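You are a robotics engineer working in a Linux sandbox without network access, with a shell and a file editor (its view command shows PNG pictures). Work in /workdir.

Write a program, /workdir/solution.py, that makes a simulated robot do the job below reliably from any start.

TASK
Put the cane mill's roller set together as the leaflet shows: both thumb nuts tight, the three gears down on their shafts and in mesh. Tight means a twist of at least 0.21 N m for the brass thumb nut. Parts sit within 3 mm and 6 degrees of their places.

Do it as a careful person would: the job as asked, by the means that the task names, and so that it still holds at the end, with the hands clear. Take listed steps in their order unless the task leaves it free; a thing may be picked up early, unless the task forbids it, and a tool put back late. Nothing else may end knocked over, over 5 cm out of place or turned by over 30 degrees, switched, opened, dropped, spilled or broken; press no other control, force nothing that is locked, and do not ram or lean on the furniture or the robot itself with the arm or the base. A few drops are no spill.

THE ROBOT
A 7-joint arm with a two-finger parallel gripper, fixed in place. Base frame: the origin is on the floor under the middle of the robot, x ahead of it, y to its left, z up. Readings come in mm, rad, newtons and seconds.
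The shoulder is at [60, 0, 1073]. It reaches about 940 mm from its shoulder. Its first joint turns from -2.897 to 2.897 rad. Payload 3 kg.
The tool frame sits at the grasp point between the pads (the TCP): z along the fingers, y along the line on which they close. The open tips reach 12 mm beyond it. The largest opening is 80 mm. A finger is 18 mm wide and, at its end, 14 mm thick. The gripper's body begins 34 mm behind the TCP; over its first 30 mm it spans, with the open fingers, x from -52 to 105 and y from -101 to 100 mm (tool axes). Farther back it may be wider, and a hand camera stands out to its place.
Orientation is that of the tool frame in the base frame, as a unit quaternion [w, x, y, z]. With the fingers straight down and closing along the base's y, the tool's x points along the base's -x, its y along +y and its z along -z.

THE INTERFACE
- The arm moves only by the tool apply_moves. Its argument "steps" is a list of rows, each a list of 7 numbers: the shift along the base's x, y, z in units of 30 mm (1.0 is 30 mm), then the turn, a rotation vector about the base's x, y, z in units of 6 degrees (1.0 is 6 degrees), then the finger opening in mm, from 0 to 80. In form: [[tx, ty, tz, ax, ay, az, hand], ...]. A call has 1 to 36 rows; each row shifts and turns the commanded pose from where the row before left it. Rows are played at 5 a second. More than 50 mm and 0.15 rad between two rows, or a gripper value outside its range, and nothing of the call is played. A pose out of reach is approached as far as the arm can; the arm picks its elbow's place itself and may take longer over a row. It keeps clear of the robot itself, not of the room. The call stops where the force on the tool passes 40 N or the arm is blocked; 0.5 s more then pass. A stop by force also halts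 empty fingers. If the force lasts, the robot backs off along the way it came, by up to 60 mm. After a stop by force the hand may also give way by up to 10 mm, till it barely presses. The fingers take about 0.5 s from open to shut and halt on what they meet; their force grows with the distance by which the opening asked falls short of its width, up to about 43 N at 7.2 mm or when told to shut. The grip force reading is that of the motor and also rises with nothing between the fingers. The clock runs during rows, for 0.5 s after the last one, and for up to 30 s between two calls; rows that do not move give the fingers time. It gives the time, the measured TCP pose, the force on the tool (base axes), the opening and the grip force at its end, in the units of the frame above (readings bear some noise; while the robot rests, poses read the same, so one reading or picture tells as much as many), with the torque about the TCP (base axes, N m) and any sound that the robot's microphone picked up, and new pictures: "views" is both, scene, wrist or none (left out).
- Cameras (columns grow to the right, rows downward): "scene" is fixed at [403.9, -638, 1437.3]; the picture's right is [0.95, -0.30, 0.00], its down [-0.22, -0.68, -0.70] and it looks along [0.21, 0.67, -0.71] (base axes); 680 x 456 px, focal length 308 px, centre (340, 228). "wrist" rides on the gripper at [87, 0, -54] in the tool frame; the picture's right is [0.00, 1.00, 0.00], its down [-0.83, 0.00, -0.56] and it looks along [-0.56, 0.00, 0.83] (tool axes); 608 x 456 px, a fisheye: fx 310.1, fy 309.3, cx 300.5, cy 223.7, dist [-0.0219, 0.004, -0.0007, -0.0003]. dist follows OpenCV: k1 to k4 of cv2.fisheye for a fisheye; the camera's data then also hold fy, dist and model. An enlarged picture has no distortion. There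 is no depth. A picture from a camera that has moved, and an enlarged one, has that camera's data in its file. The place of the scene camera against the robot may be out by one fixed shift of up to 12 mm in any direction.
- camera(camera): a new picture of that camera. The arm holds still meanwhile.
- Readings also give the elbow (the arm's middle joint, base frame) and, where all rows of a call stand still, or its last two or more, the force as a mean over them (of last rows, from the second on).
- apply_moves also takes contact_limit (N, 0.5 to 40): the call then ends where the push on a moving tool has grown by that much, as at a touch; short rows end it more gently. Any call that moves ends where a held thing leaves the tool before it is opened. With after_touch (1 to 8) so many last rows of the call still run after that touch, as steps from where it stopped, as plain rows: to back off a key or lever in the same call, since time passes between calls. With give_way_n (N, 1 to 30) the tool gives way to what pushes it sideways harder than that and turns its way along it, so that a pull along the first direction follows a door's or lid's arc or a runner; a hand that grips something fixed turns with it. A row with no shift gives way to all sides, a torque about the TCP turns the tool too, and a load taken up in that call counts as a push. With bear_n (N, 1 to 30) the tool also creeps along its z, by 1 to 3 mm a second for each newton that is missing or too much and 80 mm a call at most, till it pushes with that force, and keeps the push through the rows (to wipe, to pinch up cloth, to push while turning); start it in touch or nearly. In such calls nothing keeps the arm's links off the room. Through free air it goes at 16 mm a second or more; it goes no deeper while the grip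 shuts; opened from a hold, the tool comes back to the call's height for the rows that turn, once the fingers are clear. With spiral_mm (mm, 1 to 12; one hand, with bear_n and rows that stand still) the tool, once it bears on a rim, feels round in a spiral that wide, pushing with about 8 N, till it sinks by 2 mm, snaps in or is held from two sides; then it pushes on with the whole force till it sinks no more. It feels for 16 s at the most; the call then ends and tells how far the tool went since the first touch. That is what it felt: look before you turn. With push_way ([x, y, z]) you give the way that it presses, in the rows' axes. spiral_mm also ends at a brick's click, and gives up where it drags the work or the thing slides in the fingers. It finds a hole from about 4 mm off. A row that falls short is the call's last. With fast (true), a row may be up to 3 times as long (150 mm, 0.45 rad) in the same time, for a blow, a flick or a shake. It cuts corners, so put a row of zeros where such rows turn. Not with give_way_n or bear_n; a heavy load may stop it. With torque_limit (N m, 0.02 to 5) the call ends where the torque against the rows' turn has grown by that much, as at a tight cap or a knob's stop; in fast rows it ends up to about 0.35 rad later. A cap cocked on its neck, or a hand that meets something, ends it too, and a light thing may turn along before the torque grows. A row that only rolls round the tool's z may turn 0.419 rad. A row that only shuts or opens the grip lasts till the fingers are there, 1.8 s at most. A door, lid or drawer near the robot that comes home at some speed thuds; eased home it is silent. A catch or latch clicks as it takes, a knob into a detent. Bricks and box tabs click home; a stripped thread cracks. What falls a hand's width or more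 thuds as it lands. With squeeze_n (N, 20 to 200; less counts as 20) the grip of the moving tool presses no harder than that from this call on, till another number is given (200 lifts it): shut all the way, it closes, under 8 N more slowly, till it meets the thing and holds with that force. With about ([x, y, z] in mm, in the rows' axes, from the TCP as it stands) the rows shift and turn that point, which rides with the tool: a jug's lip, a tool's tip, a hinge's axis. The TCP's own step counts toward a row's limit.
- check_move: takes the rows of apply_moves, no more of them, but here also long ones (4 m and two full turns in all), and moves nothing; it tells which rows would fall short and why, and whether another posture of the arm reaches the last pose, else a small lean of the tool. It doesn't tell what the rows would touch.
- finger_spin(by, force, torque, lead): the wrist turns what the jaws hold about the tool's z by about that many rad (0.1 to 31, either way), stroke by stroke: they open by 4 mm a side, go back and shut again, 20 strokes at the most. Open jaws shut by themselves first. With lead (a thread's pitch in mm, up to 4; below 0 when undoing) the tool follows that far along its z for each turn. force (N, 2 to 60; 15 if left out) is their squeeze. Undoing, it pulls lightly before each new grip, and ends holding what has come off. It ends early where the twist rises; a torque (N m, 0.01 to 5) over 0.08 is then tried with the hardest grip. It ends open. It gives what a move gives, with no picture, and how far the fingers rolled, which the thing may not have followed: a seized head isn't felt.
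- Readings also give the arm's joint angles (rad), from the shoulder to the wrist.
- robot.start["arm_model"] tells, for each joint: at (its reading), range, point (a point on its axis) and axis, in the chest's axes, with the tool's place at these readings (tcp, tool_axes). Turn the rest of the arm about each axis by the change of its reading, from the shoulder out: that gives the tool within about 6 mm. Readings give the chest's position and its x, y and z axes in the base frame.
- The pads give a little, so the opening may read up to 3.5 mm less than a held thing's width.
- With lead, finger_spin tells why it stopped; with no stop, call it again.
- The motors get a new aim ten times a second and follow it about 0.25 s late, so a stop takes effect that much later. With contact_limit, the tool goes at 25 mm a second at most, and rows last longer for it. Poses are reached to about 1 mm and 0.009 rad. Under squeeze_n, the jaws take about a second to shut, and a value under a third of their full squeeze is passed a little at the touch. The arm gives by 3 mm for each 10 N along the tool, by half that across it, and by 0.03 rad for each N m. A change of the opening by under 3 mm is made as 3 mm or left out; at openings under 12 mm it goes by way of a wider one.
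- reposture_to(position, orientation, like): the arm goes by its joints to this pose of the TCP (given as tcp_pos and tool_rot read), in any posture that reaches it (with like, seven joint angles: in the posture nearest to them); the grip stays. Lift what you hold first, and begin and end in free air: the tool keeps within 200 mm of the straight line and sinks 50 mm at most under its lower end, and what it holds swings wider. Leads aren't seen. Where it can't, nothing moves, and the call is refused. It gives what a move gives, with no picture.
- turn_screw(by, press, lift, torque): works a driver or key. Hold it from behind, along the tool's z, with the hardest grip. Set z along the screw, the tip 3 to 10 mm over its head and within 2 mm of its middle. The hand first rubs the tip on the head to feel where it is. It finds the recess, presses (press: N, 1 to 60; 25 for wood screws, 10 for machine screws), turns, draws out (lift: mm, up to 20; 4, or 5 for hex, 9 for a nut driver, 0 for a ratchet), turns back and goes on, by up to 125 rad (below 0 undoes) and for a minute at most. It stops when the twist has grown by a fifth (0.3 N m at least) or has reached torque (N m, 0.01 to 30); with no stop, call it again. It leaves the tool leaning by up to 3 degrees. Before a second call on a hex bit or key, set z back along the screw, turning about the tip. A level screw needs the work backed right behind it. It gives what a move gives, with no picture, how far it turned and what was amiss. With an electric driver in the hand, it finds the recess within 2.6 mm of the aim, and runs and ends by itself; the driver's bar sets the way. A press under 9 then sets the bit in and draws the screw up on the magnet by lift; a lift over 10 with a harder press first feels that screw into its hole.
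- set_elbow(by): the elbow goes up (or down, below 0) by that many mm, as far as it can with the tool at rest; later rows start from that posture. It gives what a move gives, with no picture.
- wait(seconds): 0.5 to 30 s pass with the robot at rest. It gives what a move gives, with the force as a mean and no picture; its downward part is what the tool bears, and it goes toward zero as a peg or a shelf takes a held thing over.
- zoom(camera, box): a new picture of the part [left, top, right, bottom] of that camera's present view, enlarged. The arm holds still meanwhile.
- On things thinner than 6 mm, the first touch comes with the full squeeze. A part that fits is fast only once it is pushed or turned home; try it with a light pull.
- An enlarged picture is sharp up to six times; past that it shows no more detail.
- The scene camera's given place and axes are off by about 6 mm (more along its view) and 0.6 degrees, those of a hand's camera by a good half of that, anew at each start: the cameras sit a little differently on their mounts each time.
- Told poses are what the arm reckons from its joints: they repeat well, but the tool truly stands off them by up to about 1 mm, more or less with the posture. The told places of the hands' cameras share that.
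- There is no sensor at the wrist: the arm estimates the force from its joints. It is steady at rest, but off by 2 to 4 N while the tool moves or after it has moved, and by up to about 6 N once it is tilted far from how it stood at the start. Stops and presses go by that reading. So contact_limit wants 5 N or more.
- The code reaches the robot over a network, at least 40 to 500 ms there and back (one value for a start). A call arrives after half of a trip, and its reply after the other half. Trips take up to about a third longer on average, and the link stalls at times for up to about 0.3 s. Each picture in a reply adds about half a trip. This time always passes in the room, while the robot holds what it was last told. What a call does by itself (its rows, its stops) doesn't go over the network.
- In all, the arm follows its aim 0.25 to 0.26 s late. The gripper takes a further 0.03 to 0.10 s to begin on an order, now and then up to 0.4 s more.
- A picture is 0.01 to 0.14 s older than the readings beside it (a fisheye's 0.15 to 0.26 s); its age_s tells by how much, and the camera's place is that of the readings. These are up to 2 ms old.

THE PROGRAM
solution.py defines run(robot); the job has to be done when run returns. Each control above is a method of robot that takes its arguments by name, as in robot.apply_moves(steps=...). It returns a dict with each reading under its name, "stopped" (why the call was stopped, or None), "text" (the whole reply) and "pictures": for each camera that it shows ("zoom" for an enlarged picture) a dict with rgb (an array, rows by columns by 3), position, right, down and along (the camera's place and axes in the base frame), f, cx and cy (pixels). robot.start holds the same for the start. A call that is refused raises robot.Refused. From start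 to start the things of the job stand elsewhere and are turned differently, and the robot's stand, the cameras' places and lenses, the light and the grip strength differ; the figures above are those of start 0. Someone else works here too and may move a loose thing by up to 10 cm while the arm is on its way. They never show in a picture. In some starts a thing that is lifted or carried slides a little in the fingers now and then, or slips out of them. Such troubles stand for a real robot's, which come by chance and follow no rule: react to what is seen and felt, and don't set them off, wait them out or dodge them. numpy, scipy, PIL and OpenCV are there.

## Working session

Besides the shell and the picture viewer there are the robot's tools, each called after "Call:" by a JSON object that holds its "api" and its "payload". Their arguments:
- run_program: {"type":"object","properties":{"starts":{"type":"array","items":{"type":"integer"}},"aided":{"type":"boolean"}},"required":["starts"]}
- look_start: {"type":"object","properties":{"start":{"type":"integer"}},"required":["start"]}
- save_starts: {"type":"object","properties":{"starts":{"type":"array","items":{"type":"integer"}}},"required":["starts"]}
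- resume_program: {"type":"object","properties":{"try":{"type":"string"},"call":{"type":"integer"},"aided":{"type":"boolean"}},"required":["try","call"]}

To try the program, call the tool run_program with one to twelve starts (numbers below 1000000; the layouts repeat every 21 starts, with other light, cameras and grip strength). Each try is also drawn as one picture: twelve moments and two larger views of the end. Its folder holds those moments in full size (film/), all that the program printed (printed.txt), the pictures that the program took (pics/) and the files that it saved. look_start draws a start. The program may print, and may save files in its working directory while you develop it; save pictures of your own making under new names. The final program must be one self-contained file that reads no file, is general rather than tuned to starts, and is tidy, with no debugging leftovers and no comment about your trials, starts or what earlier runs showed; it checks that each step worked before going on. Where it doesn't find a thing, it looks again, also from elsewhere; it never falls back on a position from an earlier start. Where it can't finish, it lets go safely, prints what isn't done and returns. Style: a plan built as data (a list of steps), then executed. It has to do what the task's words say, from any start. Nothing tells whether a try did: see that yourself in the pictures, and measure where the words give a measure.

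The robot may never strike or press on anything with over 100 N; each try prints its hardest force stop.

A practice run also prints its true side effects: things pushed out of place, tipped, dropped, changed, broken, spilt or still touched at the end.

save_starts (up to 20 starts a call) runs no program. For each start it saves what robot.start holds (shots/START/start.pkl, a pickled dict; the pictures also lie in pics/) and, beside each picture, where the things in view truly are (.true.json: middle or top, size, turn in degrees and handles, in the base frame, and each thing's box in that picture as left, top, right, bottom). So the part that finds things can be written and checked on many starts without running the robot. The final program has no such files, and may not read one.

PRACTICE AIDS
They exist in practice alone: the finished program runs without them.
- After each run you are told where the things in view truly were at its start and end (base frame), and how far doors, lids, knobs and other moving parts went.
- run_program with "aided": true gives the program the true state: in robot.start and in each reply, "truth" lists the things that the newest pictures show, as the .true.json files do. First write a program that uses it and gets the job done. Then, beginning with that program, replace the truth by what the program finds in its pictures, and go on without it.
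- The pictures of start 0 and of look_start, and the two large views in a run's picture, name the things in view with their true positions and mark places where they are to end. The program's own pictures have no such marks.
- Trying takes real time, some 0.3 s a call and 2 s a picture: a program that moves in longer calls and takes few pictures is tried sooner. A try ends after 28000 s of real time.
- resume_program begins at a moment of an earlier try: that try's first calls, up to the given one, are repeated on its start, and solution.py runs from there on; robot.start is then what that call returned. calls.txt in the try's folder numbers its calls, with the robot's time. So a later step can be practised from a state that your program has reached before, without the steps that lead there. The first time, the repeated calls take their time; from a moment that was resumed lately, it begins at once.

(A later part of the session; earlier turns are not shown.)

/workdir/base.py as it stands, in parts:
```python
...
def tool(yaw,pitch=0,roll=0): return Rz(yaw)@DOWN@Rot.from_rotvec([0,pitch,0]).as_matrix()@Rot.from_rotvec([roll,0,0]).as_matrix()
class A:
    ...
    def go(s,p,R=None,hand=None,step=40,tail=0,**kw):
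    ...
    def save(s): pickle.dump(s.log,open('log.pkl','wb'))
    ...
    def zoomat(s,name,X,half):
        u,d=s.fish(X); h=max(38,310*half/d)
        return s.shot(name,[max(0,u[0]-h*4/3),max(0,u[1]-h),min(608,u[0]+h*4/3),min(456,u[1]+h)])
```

```bash
cd /workdir/runs/004_start12; head -c 4500 printed.txt | tail -c 2200; cat > ../../mont.py <<'E'
import sys,pickle,cv2,numpy as np
def mont(ims,out,cols=3,w=None,labels=None):
    w=w or 1500//cols
    T=[]
    for i,im in enumerate(ims):
        h=int(im.shape[0]*w/im.shape[1]); t=cv2.resize(im,(w,h),interpolation=cv2.INTER_AREA)
        if t.ndim==2: t=cv2.cvtColor(t,cv2.COLOR_GRAY2BGR)
        if labels: cv2.putText(t,str(labels[i]),(5,18),0,0.6,(0,255,255),1)
        T.append(t)
    H=max(t.shape[0] for t in T)
    T=[np.pad(t,((0,H-t.shape[0]),(0,0),(0,0))) for t in T]
    while len(T)%cols: T.append(T[0]*0)
    cv2.imwrite(out,np.vstack([np.hstack(T[i:i+cols]) for i in range(0,len(T),cols)]))
if __name__=='__main__':
    L=pickle.load(open(sys.argv[1],'rb')); sel=sys.argv[3:] 
    L=[l for l in L if not sel or any(l['name'].startswith(s) for s in sel)]
    mont([l['pic']['rgb'][:,:,::-1] for l in L],'/workdir/v/m.png',int(sys.argv[2]),labels=[l['name'] for l in L])
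E
python3 ../../mont.py log.pkl 4
```

```text
'f': 425.0, 'cx': 307.2, 'cy': 303.2, 'age_s': 0.219, 'rgb': (608, 608, 3)}
clock: 2.2
tcp_pos: [460.0, 450.2, 1010.2]
tool_rot: [-0.158, -0.405, 0.897, -0.072]
contact_force: [-0.9, -1.2, -0.5]
moment: [-0.03, -0.24, 0.1]
opening: 80.0
finger_force: 0.1
joint angles: [0.754, 0.438, 0.11, 1.576, -0.044, 1.48, 0.024]
elbow: [206.1, 149.0, 1323.9]
joints allow a turn about the tool's z of: [2.094, -3.84]
chest position: [-0.1, -0.1, 1072.8]
chest axes: [[1.0, 0.0, 0.0001], [0.0, 1.0, 0.0], [-0.0001, 0.0, 1.0]]
f1 (array([ 0.44, -0.19, -0.17]), array([ 0.25, -0.03, -0.36])) [ 0.8   0.94  0.1   0.78 -0.06  2.01  0.03] [-0.6, -0.9, 0.1] 5.1
{'position': array([ 466.8,  456.9, 1089.7]), 'right': array([-0.74,  0.67,  0.  ]), 'down': array([0.67, 0.74, 0.01]), 'along': array([ 0.  ,  0.01, -1.  ]), 'f': 426.4, 'cx': 306.1, 'cy': 306.3, 'age_s': 0.206, 'rgb': (608, 608, 3)}
f2 (array([ 0.41, -0.42,  0.53]), array([0.06, 0.24, 0.04])) [0.62 0.58 0.04 1.43 0.42 1.55 0.76] [-0.1, 0.4, 0.3] 8.3
{'position': array([ 467.1,  458. , 1090.4]), 'right': array([ 0.2 ,  0.98, -0.  ]), 'down': array([ 0.98, -0.2 , -0.  ]), 'along': array([-0.,  0., -1.]), 'f': 430.1, 'cx': 303.8, 'cy': 304.3, 'age_s': 0.213, 'rgb': (608, 608, 3)}
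f3 (array([ 0.53,  0.03, -0.79]), array([-0.24,  0.08, -0.34])) [ 0.92  0.28 -0.05  1.91  0.23  0.93  1.64] [-0.3, -0.3, 1.1] 11.2
{'position': array([ 394.5,  552.4, 1063.7]), 'right': array([ 0.79,  0.62, -0.  ]), 'down': array([ 0.57, -0.72,  0.41]), 'along': array([ 0.25, -0.32, -0.91]), 'f': 426.4, 'cx': 303.8, 'cy': 305.1, 'age_s': 0.202, 'rgb': (608, 608, 3)}
f4 (array([-1.17, -0.45, -0.  ]), array([-0.23,  0.12,  0.55])) [ 0.92  0.15  0.03  2.1  -0.01  0.89  0.97] [0.2, -1.0, 1.5] 14.1
{'position': array([ 303.7,  463. , 1040. ]), 'right': array([ 0.02,  1.  , -0.  ]), 'down': array([ 0.83, -0.02,  0.56]), 'along': array([ 0.56, -0.02, -0.83]), 'f': 429.8, 'cx': 303.8, 'cy': 302.2, 'age_s': 0.208, 'rgb': (608, 608, 3)}
f5 (array([ 0.1,  0.4, -0.1]), array([ 0.22,  0.35, -0.15])) [ 0.79  0.07  0.05  2.21  0.01  0.86 -0.  ] [-0.4, 0.0, 0.0] 17.2
{'position': array([ 359.2,  337.2, 1040. ]), 'right': array([-0.74,  0.67,  0.01]), 'down': array([0.56, 
```

View /workdir/v/m.png

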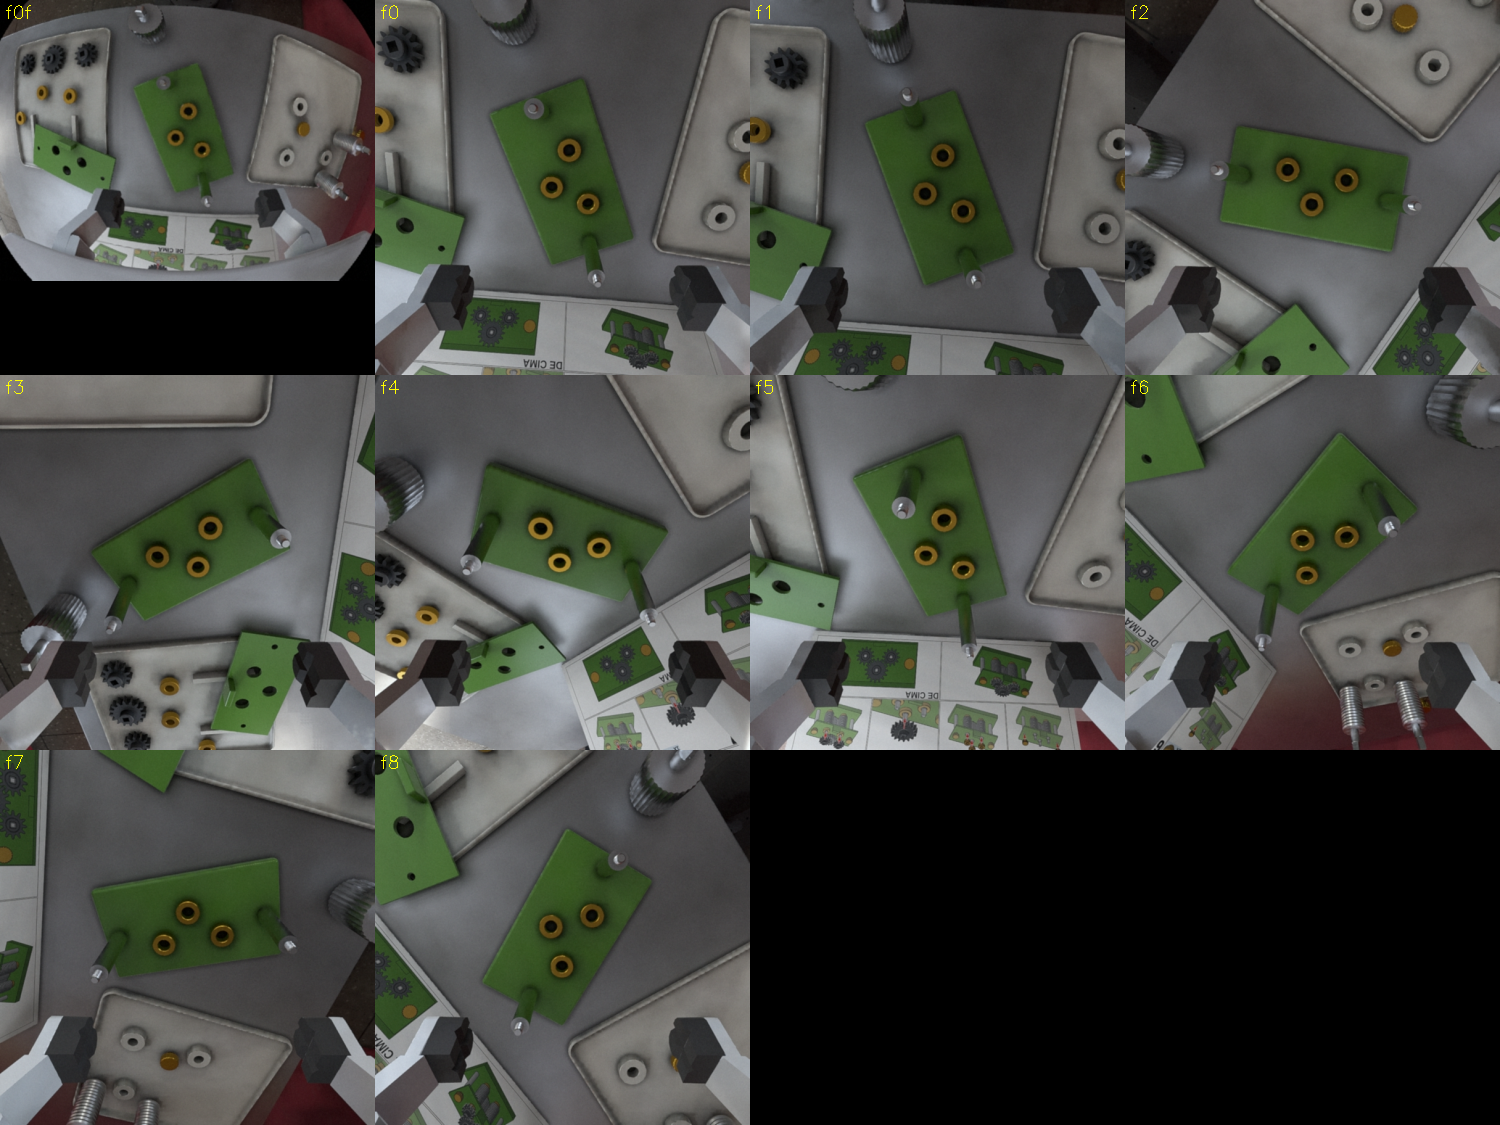

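```bash
cd /workdir; sed -i 's/return s.shot(name,\[max(0,u\[0\]-h\*4\/3),max(0,u\[1\]-h),min(608,u\[0\]+h\*4\/3),min(456,u\[1\]+h)\])/return s.shot(name,[max(0,u[0]-h),max(0,u[1]-h),min(608,u[0]+h),min(456,u[1]+h)])/; s/h=max(38,310\*half\/d)/h=max(50,310*half\/d)/' base.py
cat > e2.py <<'E'
def run(robot):
    a=A(robot); np.set_printoptions(precision=2,suppress=True)
    def view(name,X,yaw,pitch,dist,half,extra=()):
        X=np.array(X,float); az=np.arctan2(X[1],X[0]-60)
        R=tool(az+np.radians(yaw),np.radians(pitch))
        along=R@np.array([-.5623,0,.8269])
        p=np.array(X)-along*dist-R@np.array([87,0,-54.])
        if np.linalg.norm(p-a.p)>60:
            a.go([a.p[0],a.p[1],max(a.p[2],960)]); a.go([p[0],p[1],max(p[2],960)],R)
        r=a.go(p,R,tail=1)
        pic=a.zoomat(name,X,half)
        for n,Y,h in extra: a.zoomat(n,Y,h)
    F=np.array([468,458,770.]); u=np.array([np.cos(np.radians(-112)),np.sin(np.radians(-112)),0])
    for i,(y,pt) in enumerate([(0,25),(-90,25),(-70,0),(0,0),(70,0),(90,25)]):
        view('fb%d'%i,F,y,pt,240,55,[('pa%d'%i,F+90*u+[0,0,78],22),('pb%d'%i,F-90*u+[0,0,78],22)])
    for i,(y,pt) in enumerate([(0,25),(-70,0),(0,0),(70,0)]):
        view('gl%d'%i,[575,150,755],y,pt,200,40,[('gs%d'%i,[513,213,755],33),('bu%d'%i,[593,248,751],22)])
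    view('gl4',[575,150,755],0,-25,230,40,[('gs4',[513,213,755],33),('bu4',[593,248,751],22)])
    for i,(y,pt) in enumerate([(0,20),(-60,0),(0,0),(60,0)]):
        view('pl%d'%i,[702,338,765],y,pt,260,120,[('plz%d'%i,[702,338,765],60)])
    for i,(y,pt) in enumerate([(0,25),(-80,0),(0,0),(80,0)]):
        view('rl%d'%i,[391,277,820],y,pt,220,65,[('rlt%d'%i,[391,277,850],20)])
    for i,(y,pt) in enumerate([(0,10),(-70,0),(0,0),(70,0)]):
        view('rs%d'%i,[203,708,820],y,pt,220,65,[('rst%d'%i,[203,708,853],20),('nu%d'%i,[279,613,753],22)])
    view('rs4',[203,708,805],0,-35,250,70,[('nu4',[279,613,753],22)])
    a.save()
E
cat base.py e2.py > solution.py
```

```text
(no output)
```

Call:
{"api": "run_program", "payload": {"starts": [12]}}

```text
start 12: the program ran to its end; ended at 142 s after 107 calls; force stops 0; side effects: none; picture: runs/005_start12/film.png
truly, at the start (base frame, mm): cane mill frame middle [468.0, 458.0, 800.0], turned -112.0 degrees; large mill roller middle [391.0, 277.0, 799.0], turned 126.0 degrees; brass bush middle [593.0, 248.0, 751.0], turned -176.0 degrees; large gear middle [575.0, 150.0, 755.0], turned -45.0 degrees; small mill roller middle [203.0, 708.0, 803.0], turned 111.0 degrees; brass bush middle [644.0, 183.0, 751.0], turned -60.0 degrees; small gear middle [513.0, 213.0, 755.0], turned -28.0 degrees; small mill roller middle [295.0, 758.0, 803.0], turned -138.0 degrees; brass bush middle [745.0, 164.0, 751.0], turned 169.0 degrees; small gear middle [637.0, 88.0, 755.0], turned -11.0 degrees; bearing plate middle [702.0, 338.0, 771.0], turned -61.0 degrees; brass thumb nut middle [279.0, 613.0, 753.0], turned 35.0 degrees; brass thumb nut middle [118.0, 773.0, 749.0], turned 152.0 degrees;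 gear tray middle [647.0, 223.0, 748.0], turned -45.0 degrees
truly, at the end (base frame, mm): cane mill frame middle [468.0, 458.0, 800.0], turned -112.0 degrees; brass bush middle [593.0, 248.0, 751.0], turned -176.0 degrees; large gear middle [575.0, 150.0, 755.0], turned -45.0 degrees; small mill roller middle [203.0, 708.0, 803.0], turned 111.0 degrees; brass bush middle [644.0, 183.0, 751.0], turned -60.0 degrees; small gear middle [513.0, 213.0, 755.0], turned -28.0 degrees; small mill roller middle [295.0, 758.0, 803.0], turned -138.0 degrees; brass bush middle [745.0, 164.0, 751.0], turned 169.0 degrees; small gear middle [637.0, 88.0, 755.0], turned -11.0 degrees; bearing plate middle [702.0, 338.0, 771.0], turned -61.0 degrees; brass thumb nut middle [279.0, 613.0, 753.0], turned 35.0 degrees; brass thumb nut middle [118.0, 773.0, 749.0], turned 152.0 degrees; roller tray middle [237.0, 628.0, 748.0], turned -51.0 degrees
```

```bash
cd /workdir; python3 mont.py runs/005_start12/log.pkl 4 fb0 fb3 pa0 pa3 pb3 gl0 gl4 gs0 gs4 bu0 bu2 bu4; cp v/m.png v/m1.png; python3 mont.py runs/005_start12/log.pkl 4 pl0 pl2 plz2 rl0 rl2 rlt0 rlt2 rs2 rs4 rst2 nu2 nu4
```

```text
(no output)
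```

View /workdir/v/m1.png

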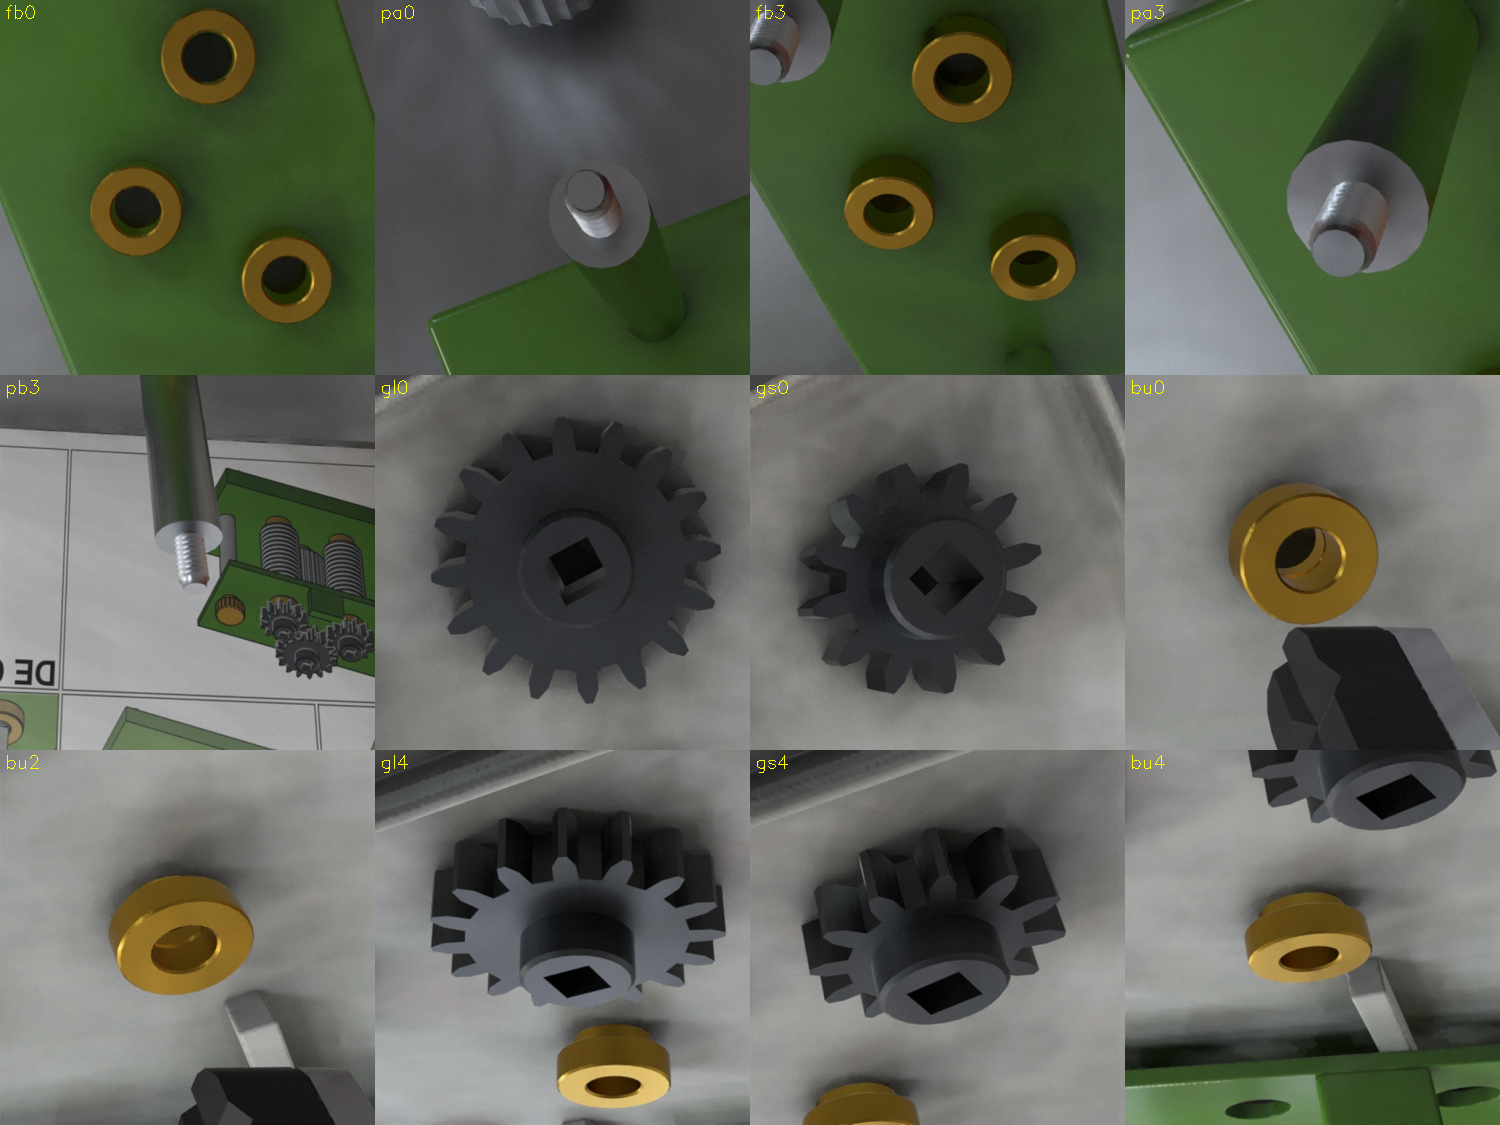

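View /workdir/v/m.png

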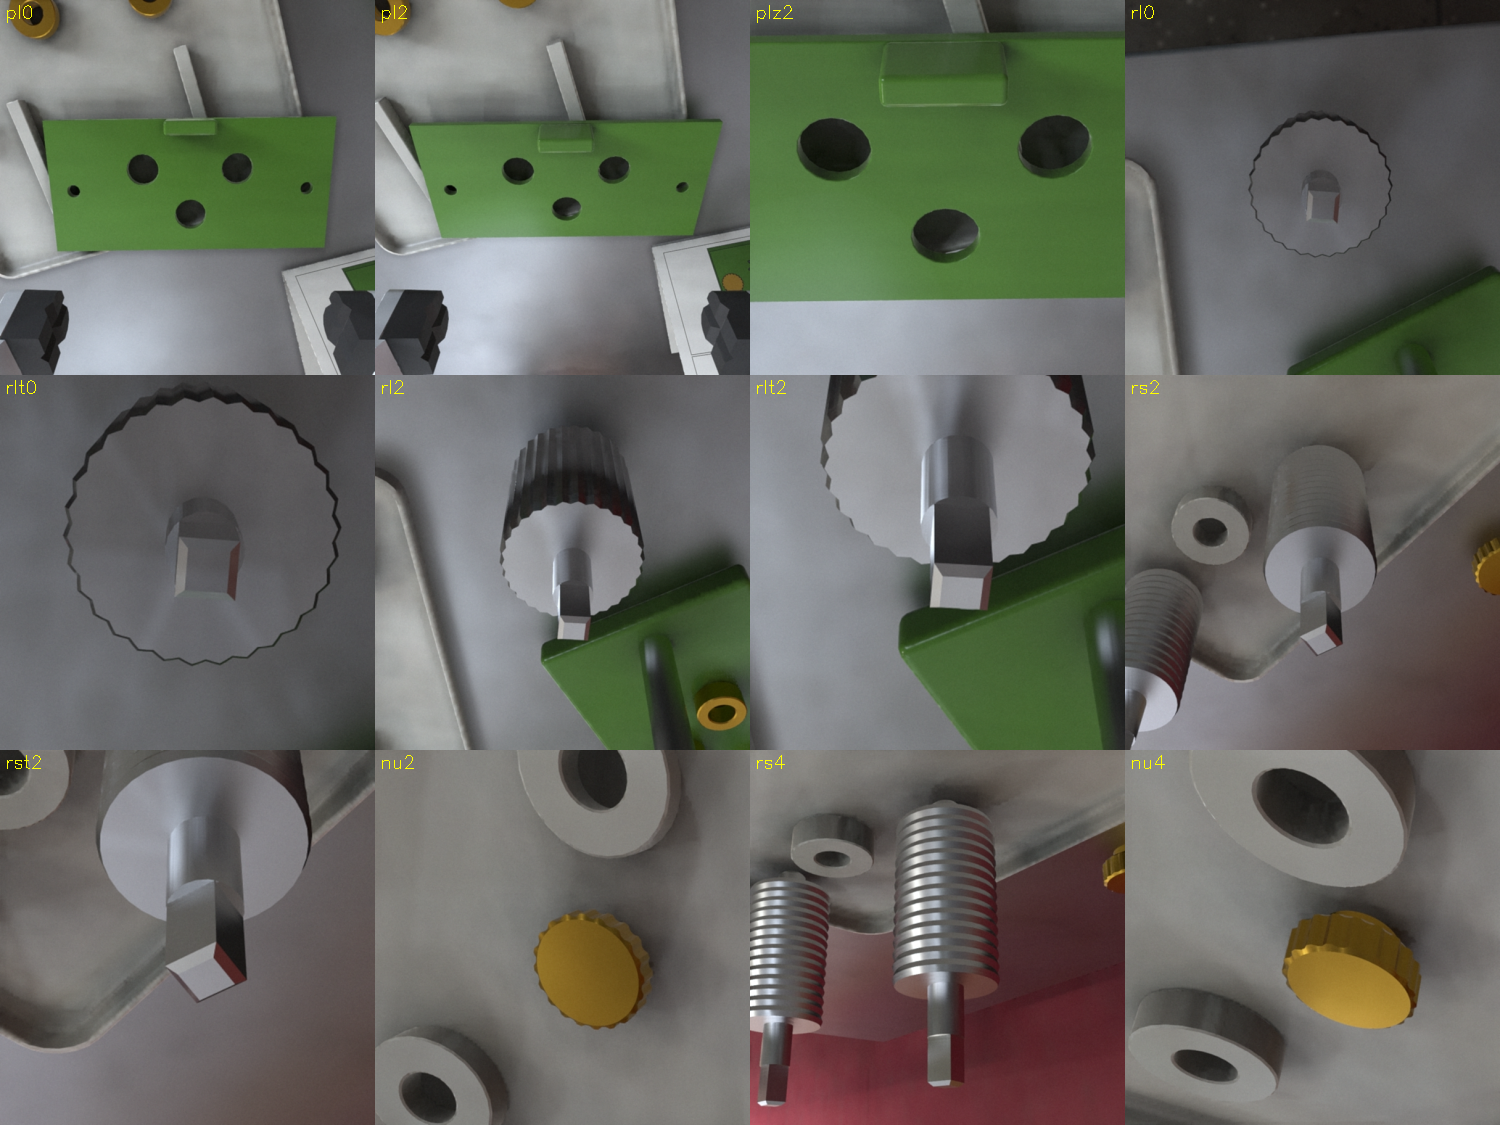

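```bash
cd /workdir; cat > geo.py <<'E'
import numpy as np, cv2, pickle
from scipy.spatial.transform import Rotation as Rot
from scipy.optimize import least_squares
from mont import mont
np.set_printoptions(precision=2,suppress=True,linewidth=160)
class V:
    def __init__(s,l):
        p=l['pic']; s.name=l['name']; s.rgb=p['rgb']; s.img=cv2.GaussianBlur(np.sqrt(p['rgb'].astype(np.float32)/255),(0,0),1.0)
        s.P=np.array(p['position']); s.A=np.array([p['right'],p['down'],p['along']]).T; s.f,s.cx,s.cy=p['f'],p['cx'],p['cy']; s.l=l
    def pose(s,m): return s.P+s.A@m[:3], s.A@Rot.from_rotvec(np.radians(m[3:6])).as_matrix()
    def proj(s,X,m):
        P,A=s.pose(m); c=(X-P)@A
        return np.stack([s.cx-.5+s.f*c[...,0]/c[...,2],s.cy-.5+s.f*c[...,1]/c[...,2]],-1)
    def back(s,uv,z,m):
        P,A=s.pose(m); d=A@np.array([(uv[0]-s.cx+.5)/s.f,(uv[1]-s.cy+.5)/s.f,1]); return P+d*(z-P[2])/d[2]
def search(v,uv,n,w):
    t=np.arange(-w-1,w+1.01,.5); pts=uv[:,None]+n[:,None]*t[None,:,None]
    prof=cv2.remap(v.img,pts[...,0].astype(np.float32),pts[...,1].astype(np.float32),cv2.INTER_CUBIC,borderMode=cv2.BORDER_REPLICATE)
    g=np.linalg.norm(prof[:,2:]-prof[:,:-2],axis=2); t=t[1:-1]
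    k=np.clip(np.argmax(g*np.exp(-.5*(t/w)**2),1),1,len(t)-2); i=np.arange(len(k))
    a,b,c=g[i,k-1],g[i,k],g[i,k+1]; ok=(b>=a)&(b>=c)&(b>.008)&(uv>3).all(1)&(uv<604).all(1)
    return t[k]+.25*(a-c)/np.minimum(a-2*b+c,-1e-6),ok
def circle(q,n=72):
    a=np.arange(n)*2*np.pi/n
    return np.c_[q[0]+q[3]*np.cos(a),q[1]+q[3]*np.sin(a),np.full(n,q[2])],np.c_[-np.sin(a),np.cos(a),0*a]
def rect(q,n=16):
    t=np.linspace(-.85,.85,n); P=[];T=[]
    for s in(-1,1):
        P+=[np.c_[t*q[3],0*t+s*q[4]],np.c_[0*t+s*q[3],t*q[4]]]; T+=[np.c_[1+0*t,0*t],np.c_[0*t,1+0*t]]
    c,s=np.cos(np.radians(q[5])),np.sin(np.radians(q[5])); R=np.array([[c,s],[-s,c]])
    P=np.vstack(P)@R+q[:2]; T=np.vstack(T)@R
    return np.c_[P,np.full(len(P),q[2])],np.c_[T,np.zeros(len(P))]
def fit(feats,m,free_m=False,ws=(1.5,1,.7,.5,.4)):
    "feats: dict name->[fn,q,views,mask fn]"
    names=list(feats)
    for w in ws:
        obs=[]
        for k,nm in enumerate(names):
            fn,q,views=feats[nm][:3]; X,T=fn(np.array(q,float))
            for v in views:
                uv=v.proj(X,m); t=v.proj(X+.1*T,m)-uv; t/=np.linalg.norm(t,axis=1)[:,None]; n=np.c_[-t[:,1],t[:,0]]
                sc=v.f/((X[0]-v.P)@v.A[:,2]); d,ok=search(v,uv,n,max(2,int(w*sc)))
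                if len(feats[nm])>3: ok&=feats[nm][3](X,v,q)
                obs.append((k,v,ok,(uv+n*d[:,None])[ok],n[ok],sc))
        sizes=np.cumsum([0]+[len(feats[n][1]) for n in names])
        x0=np.concatenate([np.array(feats[n][1],float) for n in names]+([m] if free_m else []))
        def res(x):
            mm=x[-6:] if free_m else m; XX=[feats[n][0](x[sizes[k]:sizes[k+1]])[0] for k,n in enumerate(names)]
            return np.concatenate([((v.proj(XX[k][ok],mm)-u)*n).sum(1)/sc for k,v,ok,u,n,sc in obs])
        r=least_squares(res,x0,loss='soft_l1',f_scale=.15,max_nfev=15)
        for k,n in enumerate(names): feats[n][1]=r.x[sizes[k]:sizes[k+1]]
        if free_m: m=r.x[-6:]
    print('rms',np.median(abs(r.fun)),len(r.fun))
    return m
def draw(views,feats,m,cols=4,out='v/m.png'):
    ims=[]
    for v in views:
        im=cv2.resize((np.sqrt(v.rgb[:,:,::-1]/255.)*255).astype(np.uint8),None,fx=1,fy=1)
        for nm,f in feats.items():
            for u in v.proj(f[0](np.array(f[1],float))[0],m):
                if abs(u).max()<3000: cv2.circle(im,(int(u[0]*8),int(u[1]*8)),10,(0,0,255),-1,cv2.LINE_AA,3)
        ims.append(im)
    mont(ims,out,cols,labels=[v.name for v in views])
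def load(f): return {l['name']:V(l) for l in pickle.load(open(f,'rb')) if 'model' not in l['pic']}
E
cat > g1.py <<'E'
from geo import *
D=load('runs/005_start12/log.pkl'); D4=load('runs/004_start12/log.pkl')
fb=[D['fb%d'%i] for i in range(6)]; fw=[D4['f%d'%i] for i in range(9)]
m=np.zeros(6); C=[]
for v in fb+fw:
    h=cv2.cvtColor(v.rgb,cv2.COLOR_RGB2HSV); k=((h[...,0]>10)&(h[...,0]<26)&(h[...,1]>130)&(h[...,2]>75)).astype(np.uint8)
    cs,_=cv2.findContours(k,cv2.RETR_EXTERNAL,cv2.CHAIN_APPROX_NONE); pts=[]
    for c in cs:
        if len(c)>50:
            e=cv2.fitEllipse(c); X=v.back(e[0],772,m)
            if np.hypot(X[0]-468,X[1]-458)<60: pts.append((X,e[0]))
    if len(pts)==3:
        pts.sort(key=lambda t:t[0][0]); C.append((v,np.array([p[1] for p in pts])))
        print(v.name,np.array([p[0][:2] for p in pts]).ravel())
def res(x): return np.concatenate([(v.proj(np.c_[x[:6].reshape(3,2),[x[6]]*3],x[7:])-u).ravel()*300/v.f for v,u in C]+[x[7:]*.01])
X0=np.array([C[0][0].back(u,772,m)[:2] for u in C[0][1]])
r=least_squares(res,np.r_[X0.ravel(),772,m]); print(r.x,np.std(r.fun)); m=r.x[7:]
F={}
for i in range(3):
    F['o%d'%i]=[circle,[*r.x[2*i:2*i+2],r.x[6],13],fb+fw]; F['i%d'%i]=[circle,[*r.x[2*i:2*i+2],r.x[6],7.5],fb+fw]
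m=fit(F,m,True,ws=(1.5,1,.7,.5)); print(m)
for k,f in F.items(): print(k,f[1])
pickle.dump(m,open('m12.pkl','wb'))
draw(fb,F,m,3)
E
python3 g1.py
```

```text
fb0 [437.09 433.28 463.94 500.26 484.12 453.33]
fb1 [440.61 433.32 467.39 500.31 487.5  453.39]
fb2 [440.57 433.88 467.44 500.87 487.52 453.88]
fb3 [437.2  433.74 464.13 500.81 484.23 453.76]
fb4 [435.78 430.77 462.72 497.85 482.84 450.89]
fb5 [436.84 429.58 463.67 496.76 483.87 449.68]
f0 [437.25 433.2  464.22 500.09 484.23 453.3 ]
f1 [436.77 432.63 463.67 499.35 483.61 452.73]
f2 [439.35 433.47 466.01 500.18 486.06 453.41]
f3 [441.59 432.72 468.4  499.7  488.36 452.68]
f4 [439.39 434.35 466.29 501.38 486.32 454.38]
f5 [437.15 433.67 464.04 500.58 484.07 453.58]
f6 [436.11 431.11 463.19 498.27 483.17 451.18]
f7 [432.96 429.43 464.03 496.26 484.38 449.3 ]
f8 [436.46 430.85 463.34 497.89 483.38 450.98]
[439.48 430.23 464.25 498.5  486.11 452.04 773.18  -4.16  -0.09  -2.61  -0.05   0.34  -1.98] 0.3915633378855982
rms 0.14581893876230853 4373
[-3.98 -0.12 -2.82 -0.07  0.29 -1.63]
o0 [439.52 430.52 773.74  13.96]
i0 [439.59 430.46 773.94   7.33]
o1 [464.53 498.4  773.88  13.92]
i1 [464.59 498.39 773.99   7.42]
o2 [486.   451.9  773.97  13.87]
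i2 [486.12 451.93 774.04   7.41]
```

View /workdir/v/m.png

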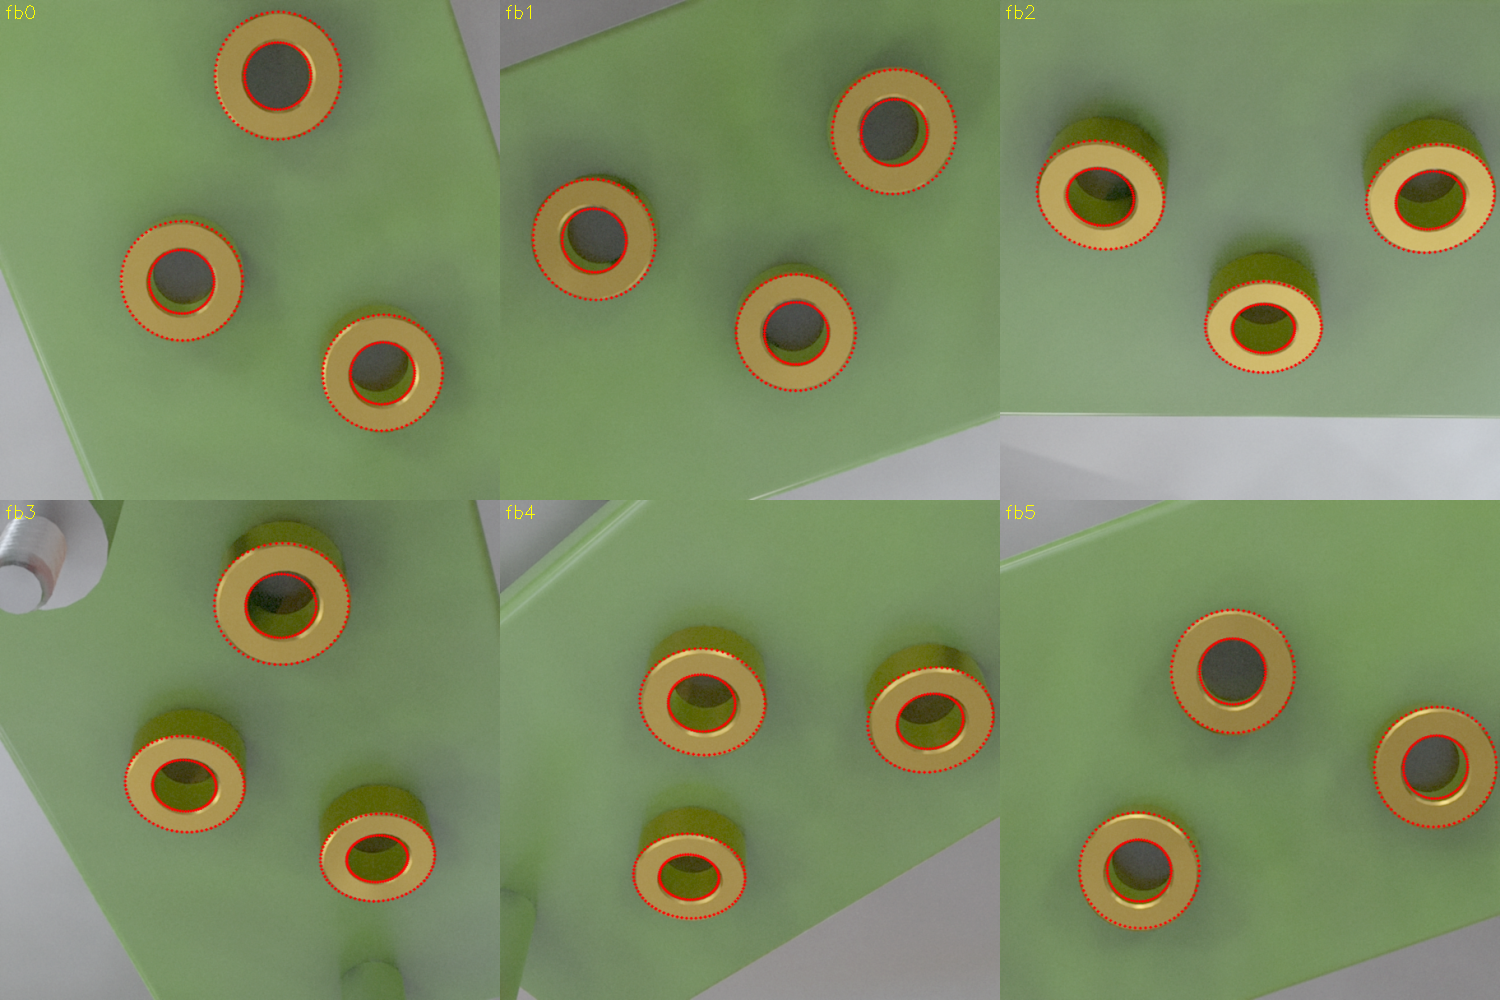

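```bash
cd /workdir; cat > g2.py <<'E'
from geo import *
D=load('runs/005_start12/log.pkl'); D4=load('runs/004_start12/log.pkl')
G=lambda p,n:[D[p+str(i)] for i in range(n)]
fb=G('fb',6); fw=[D4['f%d'%i] for i in range(9)]
m=np.array([-3.98,-.12,-2.82,-.07,.29,0])
u=np.array([np.cos(np.radians(-112)),np.sin(np.radians(-112))]); w=np.array([-u[1],u[0]]); C=np.array([468,458])
F={}
for i,(a,b) in enumerate([(36.2,-16),(-36.2,-16),(0,19)]):
    c=C+a*u+b*w
    F['o%d'%i]=[circle,[*c,774,14],fb+fw]; F['i%d'%i]=[circle,[*c,774,7.4],fb+fw]
m=fit(F,m,False,ws=(2,1.5,1,))
for k,f in F.items(): print(k,f[1],(f[1][:2]-C)@u,(f[1][:2]-C)@w)
def grid(fn,q,views,steps,m):
    "brute search of gradient response"
    import itertools
    best=None
    G=[]
    for v in views:
        G.append((cv2.GaussianBlur(v.img,(0,0),1.5)))
    for d in itertools.product(*steps):
        qq=np.array(q,float)+np.array(d); X,T=fn(qq); s=0
        for v,g in zip(views,G):
            uv=v.proj(X,m); t=v.proj(X+.1*T,m)-uv; t/=np.linalg.norm(t,axis=1)[:,None]; n=np.c_[-t[:,1],t[:,0]]*2
            p=np.stack([uv+n,uv-n]).astype(np.float32); z=cv2.remap(g,p[...,0],p[...,1],cv2.INTER_LINEAR,borderMode=cv2.BORDER_REPLICATE)
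            s+=np.minimum(np.linalg.norm(z[0]-z[1],axis=1),.08).mean()
        if best is None or s>best[0]: best=(s,qq)
    return best[1]
r=lambda a,s=1:np.arange(-a,a+.01,s)
P={}
for nm,s in(('pa',1),('pb',-1)):
    c=C+s*90*u
    P[nm+'s']=[circle,grid(circle,[*c,848,9],G(nm,6),[r(3),r(3),r(4),r(1)],m),G(nm,6)]
    P[nm+'t']=[circle,grid(circle,[*c,861,3.2],G(nm,6),[r(3),r(3),r(1),r(.5,.5)],m),G(nm,6)]
F.update(P)
m=fit(F,m,True,ws=(1,.7,.5,.4)); print(m)
for k,f in F.items(): print(k,f[1],'%.2f %.2f'%((f[1][:2]-C)@u,(f[1][:2]-C)@w))
pickle.dump((m,{k:f[1] for k,f in F.items()}),open('m12.pkl','wb'))
draw(G('pa',4)+G('pb',4),P,m,4)
E
python3 g2.py
```

```text
rms 0.22716228013745252 5221
o0 [438.67 431.33 773.93  13.91] 35.716075546660406 -17.205086479203175
i0 [438.71 431.35 774.04   7.47] 35.68165507996045 -17.169371119976937
o1 [465.57 498.41 774.3   13.91] -36.55320575512117 -17.39461754080516
i1 [465.6  498.41 774.31   7.53] -36.57070256354584 -17.36808849527026
o2 [485.76 451.43 774.07  13.85] -0.5584040987911305 18.926468790359724
i2 [485.78 451.43 774.1    7.52] -0.5717080891805226 18.94053881185398
rms 0.12770470975230894 5285
[-3.58 -0.42 -4.03 -0.11  0.18 -0.45]
o0 [438.82 430.92 773.58  14.06] 36.04 -16.91
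i0 [438.94 430.89 773.84   7.33] 36.02 -16.78
o1 [465.32 498.54 773.96  14.03] -36.58 -17.67
i1 [465.39 498.61 774.04   7.44] -36.68 -17.63
o2 [485.96 451.45 773.81  13.96] -0.66 19.11
i2 [486.06 451.48 773.88   7.42] -0.72 19.18
pas [433.65 374.33 849.49   9.06] 90.45 -0.50
pat [433.62 374.51 862.16   3.39] 90.29 -0.60
pbs [500.02 543.81 849.28   9.06] -91.56 -2.45
pbt [499.85 543.87 862.34   3.08] -91.55 -2.63
```

View /workdir/v/m.png

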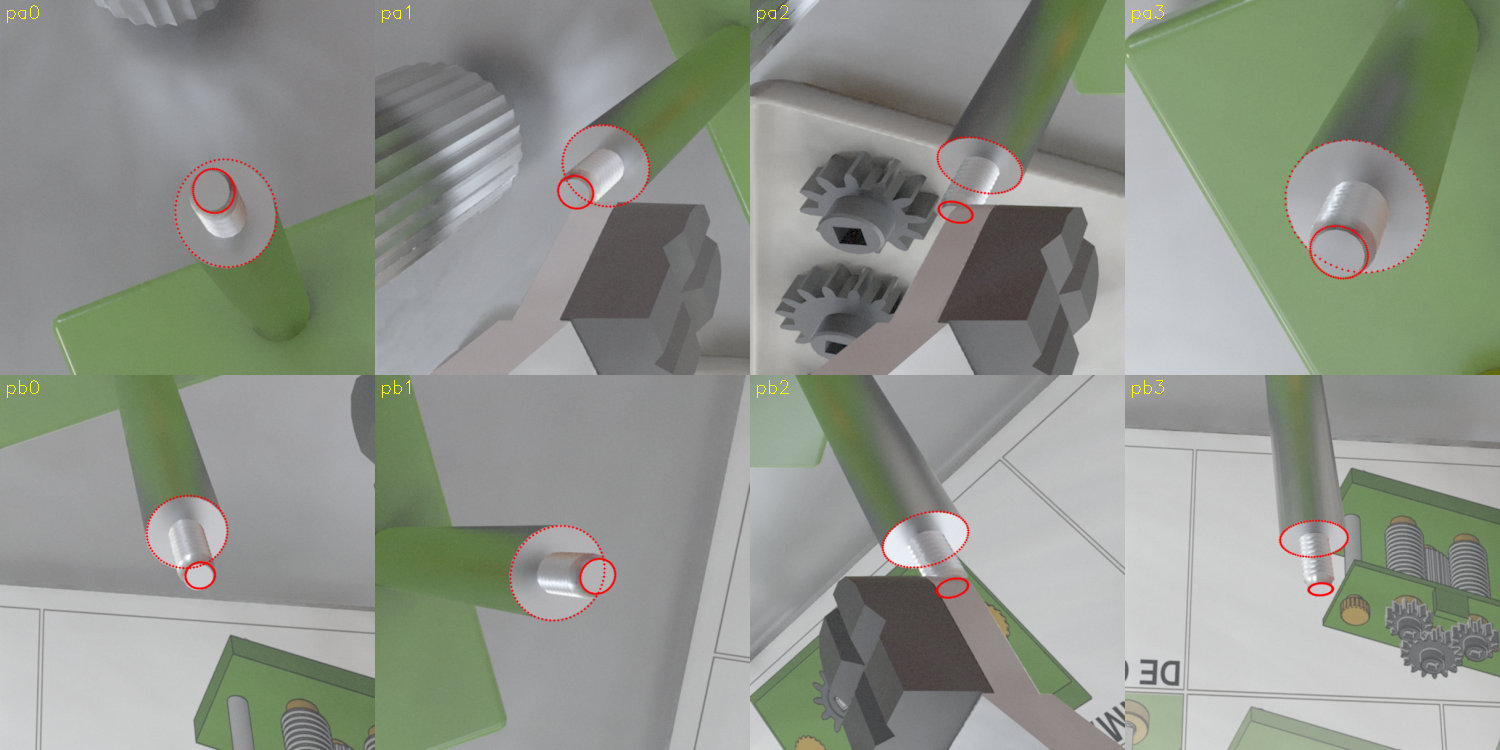

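```bash
cd /workdir; sed -n '/^def grid/,/^r=lambda/p' g2.py >> geo.py; cat > g3.py <<'E'
from geo import *
D=load('runs/005_start12/log.pkl')
G=lambda p,n:[D[p+str(i)] for i in range(n)]
m,_=pickle.load(open('m12.pkl','rb'))
Z=[0]
def sq(q): return rect([q[0],q[1],q[2],q[3],q[3],q[4]],8)
def gear(N):
    def fn(q):  # x y z r0 r1 w0 w1 yaw
        P=[];T=[]
        for k in range(N):
            a=np.radians(q[7])+k*2*np.pi/N; e=np.array([np.cos(a),np.sin(a)]); n=np.array([-e[1],e[0]])
            P.append(e*q[4]); T.append(n)
            b=a+np.pi/N; P.append(q[3]*np.array([np.cos(b),np.sin(b)])); T.append([-np.sin(b),np.cos(b)])
            for s in(-1,1):
                P.append(e*(q[3]+2.5)+s*n*q[5]); T.append(e)
                P.append(e*(q[4]-1)+s*n*q[6]); T.append(e-.4*s*n)
        P=np.array(P)+q[:2]; return np.c_[P,np.full(len(P),q[2])],np.c_[np.array(T),np.zeros(len(P))]
    return fn
F={}
def add(nm,fn,q,views,steps): F[nm]=[fn,grid(fn,q,views,steps,m),views]
add('glh',circle,[575,150,767,11.5],G('gl',5),[r(2),r(2),r(2),r(1,.5)])
c=F['glh'][1]; add('glq',sq,[*c[:3],5,-45],G('gl',5),[r(.5,.5),r(.5,.5),Z,r(1,.25),r(2)])
add('glt',gear(16),[*c[:2],757,25,32,2,1.3,-45],G('gl',5),[Z,Z,r(3),r(1),r(1),Z,Z,r(12,2)])
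add('gsh',circle,[513,213,767,11.5],G('gs',5),[r(2),r(2),r(2),r(1,.5)])
c=F['gsh'][1]; add('gsq',sq,[*c[:3],5,-28],G('gs',5),[r(.5,.5),r(.5,.5),Z,r(1,.25),r(2)])
add('gst',gear(12),[*c[:2],757,17.5,25,2,1.3,-28],G('gs',5),[Z,Z,r(3),r(1),r(1),Z,Z,r(16,2)])
add('buo',circle,[593,248,759,15.7],G('bu',5),[r(2),r(2),r(2),Z])
c=F['buo'][1]; add('bui',circle,[*c[:3],7.5],G('bu',5),[Z,Z,Z,r(1.5,.25)])
add('nu',circle,[279,613,762,14],G('nu',5),[r(2),r(2),r(2),r(1)])
add('rlb',circle,[391,277,818,26.5],G('rl',4),[r(2),r(2),r(8),Z])
c=F['rlb'][1]; add('rlq',sq,[*c[:2],860,4,126],G('rlt',4),[r(1,.5),r(1,.5),r(1),r(1,.5),Z])
add('rls',circle,[*c[:2],842,7],G('rlt',4),[Z,Z,r(8,.5),r(1,.25)])
add('rlr',circle,[*c[:3],7],G('rlt',4),[Z,Z,Z,r(1,.25)])
add('rsb',circle,[203,708,822,21],G('rs',5),[r(2),r(2),r(8),Z])
c=F['rsb'][1]; add('rsq',sq,[*c[:2],864,4,111],G('rst',4),[r(1,.5),r(1,.5),r(1),r(1,.5),Z])
add('rss',circle,[*c[:2],846,7],G('rst',4),[Z,Z,r(8,.5),r(1,.25)])
u=np.array([np.cos(np.radians(-61)),np.sin(np.radians(-61))]); w=np.array([-u[1],u[0]]); C=np.array([702,338])
add('pl',rect,[*C,762,108,52,-61],G('pl',4),[r(2),r(2),r(2),Z,Z,r(.5,.5)])
for i,(a,b,rr) in enumerate([(36.3,-15.8,11.5),(-36.3,-15.8,11.5),(0,20.6,11.5),(91,0,4.5),(-91,0,4.5)]):
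    add('ph%d'%i,circle,[*(C+a*u+b*w),F['pl'][1][2],rr],G('pl',4)+G('plz',4)*(i<3),[r(3),r(3),Z,r(1,.5)])
add('tab',rect,[*(C-46*w),787,18,4,-61],G('plz',4)+G('pl',4),[r(3),r(3),r(1),r(2),r(1),Z])
for k in F:
    f={k:F[k]}; fit(f,m,False,ws=(.7,.5,.4)); q=F[k][1]
    if k=='pl': C=q[:2]; u=np.array([np.cos(np.radians(q[5])),np.sin(np.radians(q[5]))]); w=np.array([-u[1],u[0]])
    print(k,q,'%.2f %.2f'%((q[:2]-C)@u,(q[:2]-C)@w) if k[0] in 'pt' else '')
pickle.dump({k:f[1] for k,f in F.items()},open('f12.pkl','wb'))
draw([D[k] for k in 'gl0 gl4 gs0 gs4 bu4 nu4 rlt2 rst2 rs4 rl2 pl0 plz2'.split()],F,m,4)
E
python3 g3.py | grep -v rms
```

```text
glh [574.2  150.34 766.73  11.63] 
glq [574.15 150.56 766.54   5.49 -44.92] 
glt [574.19 150.47 756.45  24.74  32.65   2.45   1.36 -44.77] 
gsh [510.92 213.74 766.18  11.77] 
gsq [510.87 213.38 766.34   5.46 -27.64] 
gst [510.9  213.37 756.22  17.41  25.27   2.46   1.36 -27.79] 
buo [592.74 249.64 758.44  15.69] 
bui [592.62 249.55 758.58   8.16] 
nu [279.96 613.04 760.28  15.03] 
rlb [390.02 277.84 821.24  26.17] 
rlq [389.93 277.8  859.81   3.43 125.21] 
rls [389.92 278.04 848.55   5.92] 
rlr [389.96 277.83 821.16   6.82] 
rsb [202.03 708.78 825.87  20.43] 
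rsq [202.06 708.61 863.88   3.48 111.43] 
rss [202.12 708.65 845.87   7.13] 
pl [701.45 337.44 762.04 109.09  52.39 -61.13] 0.00 0.00
ph0 [706.69 298.58 762.23  11.99] 36.56 -14.17
ph1 [671.55 362.47 762.11  11.95] -36.36 -14.10
ph2 [721.05 348.12 762.09  11.98] 0.11 22.32
ph3 [746.1  258.69 762.03   3.44] 90.52 1.08
ph4 [659.41 418.23 761.76   4.59] -91.05 2.19
tab [659.98 314.77 785.52  18.19   4.97 -61.09] -0.17 -47.26
```

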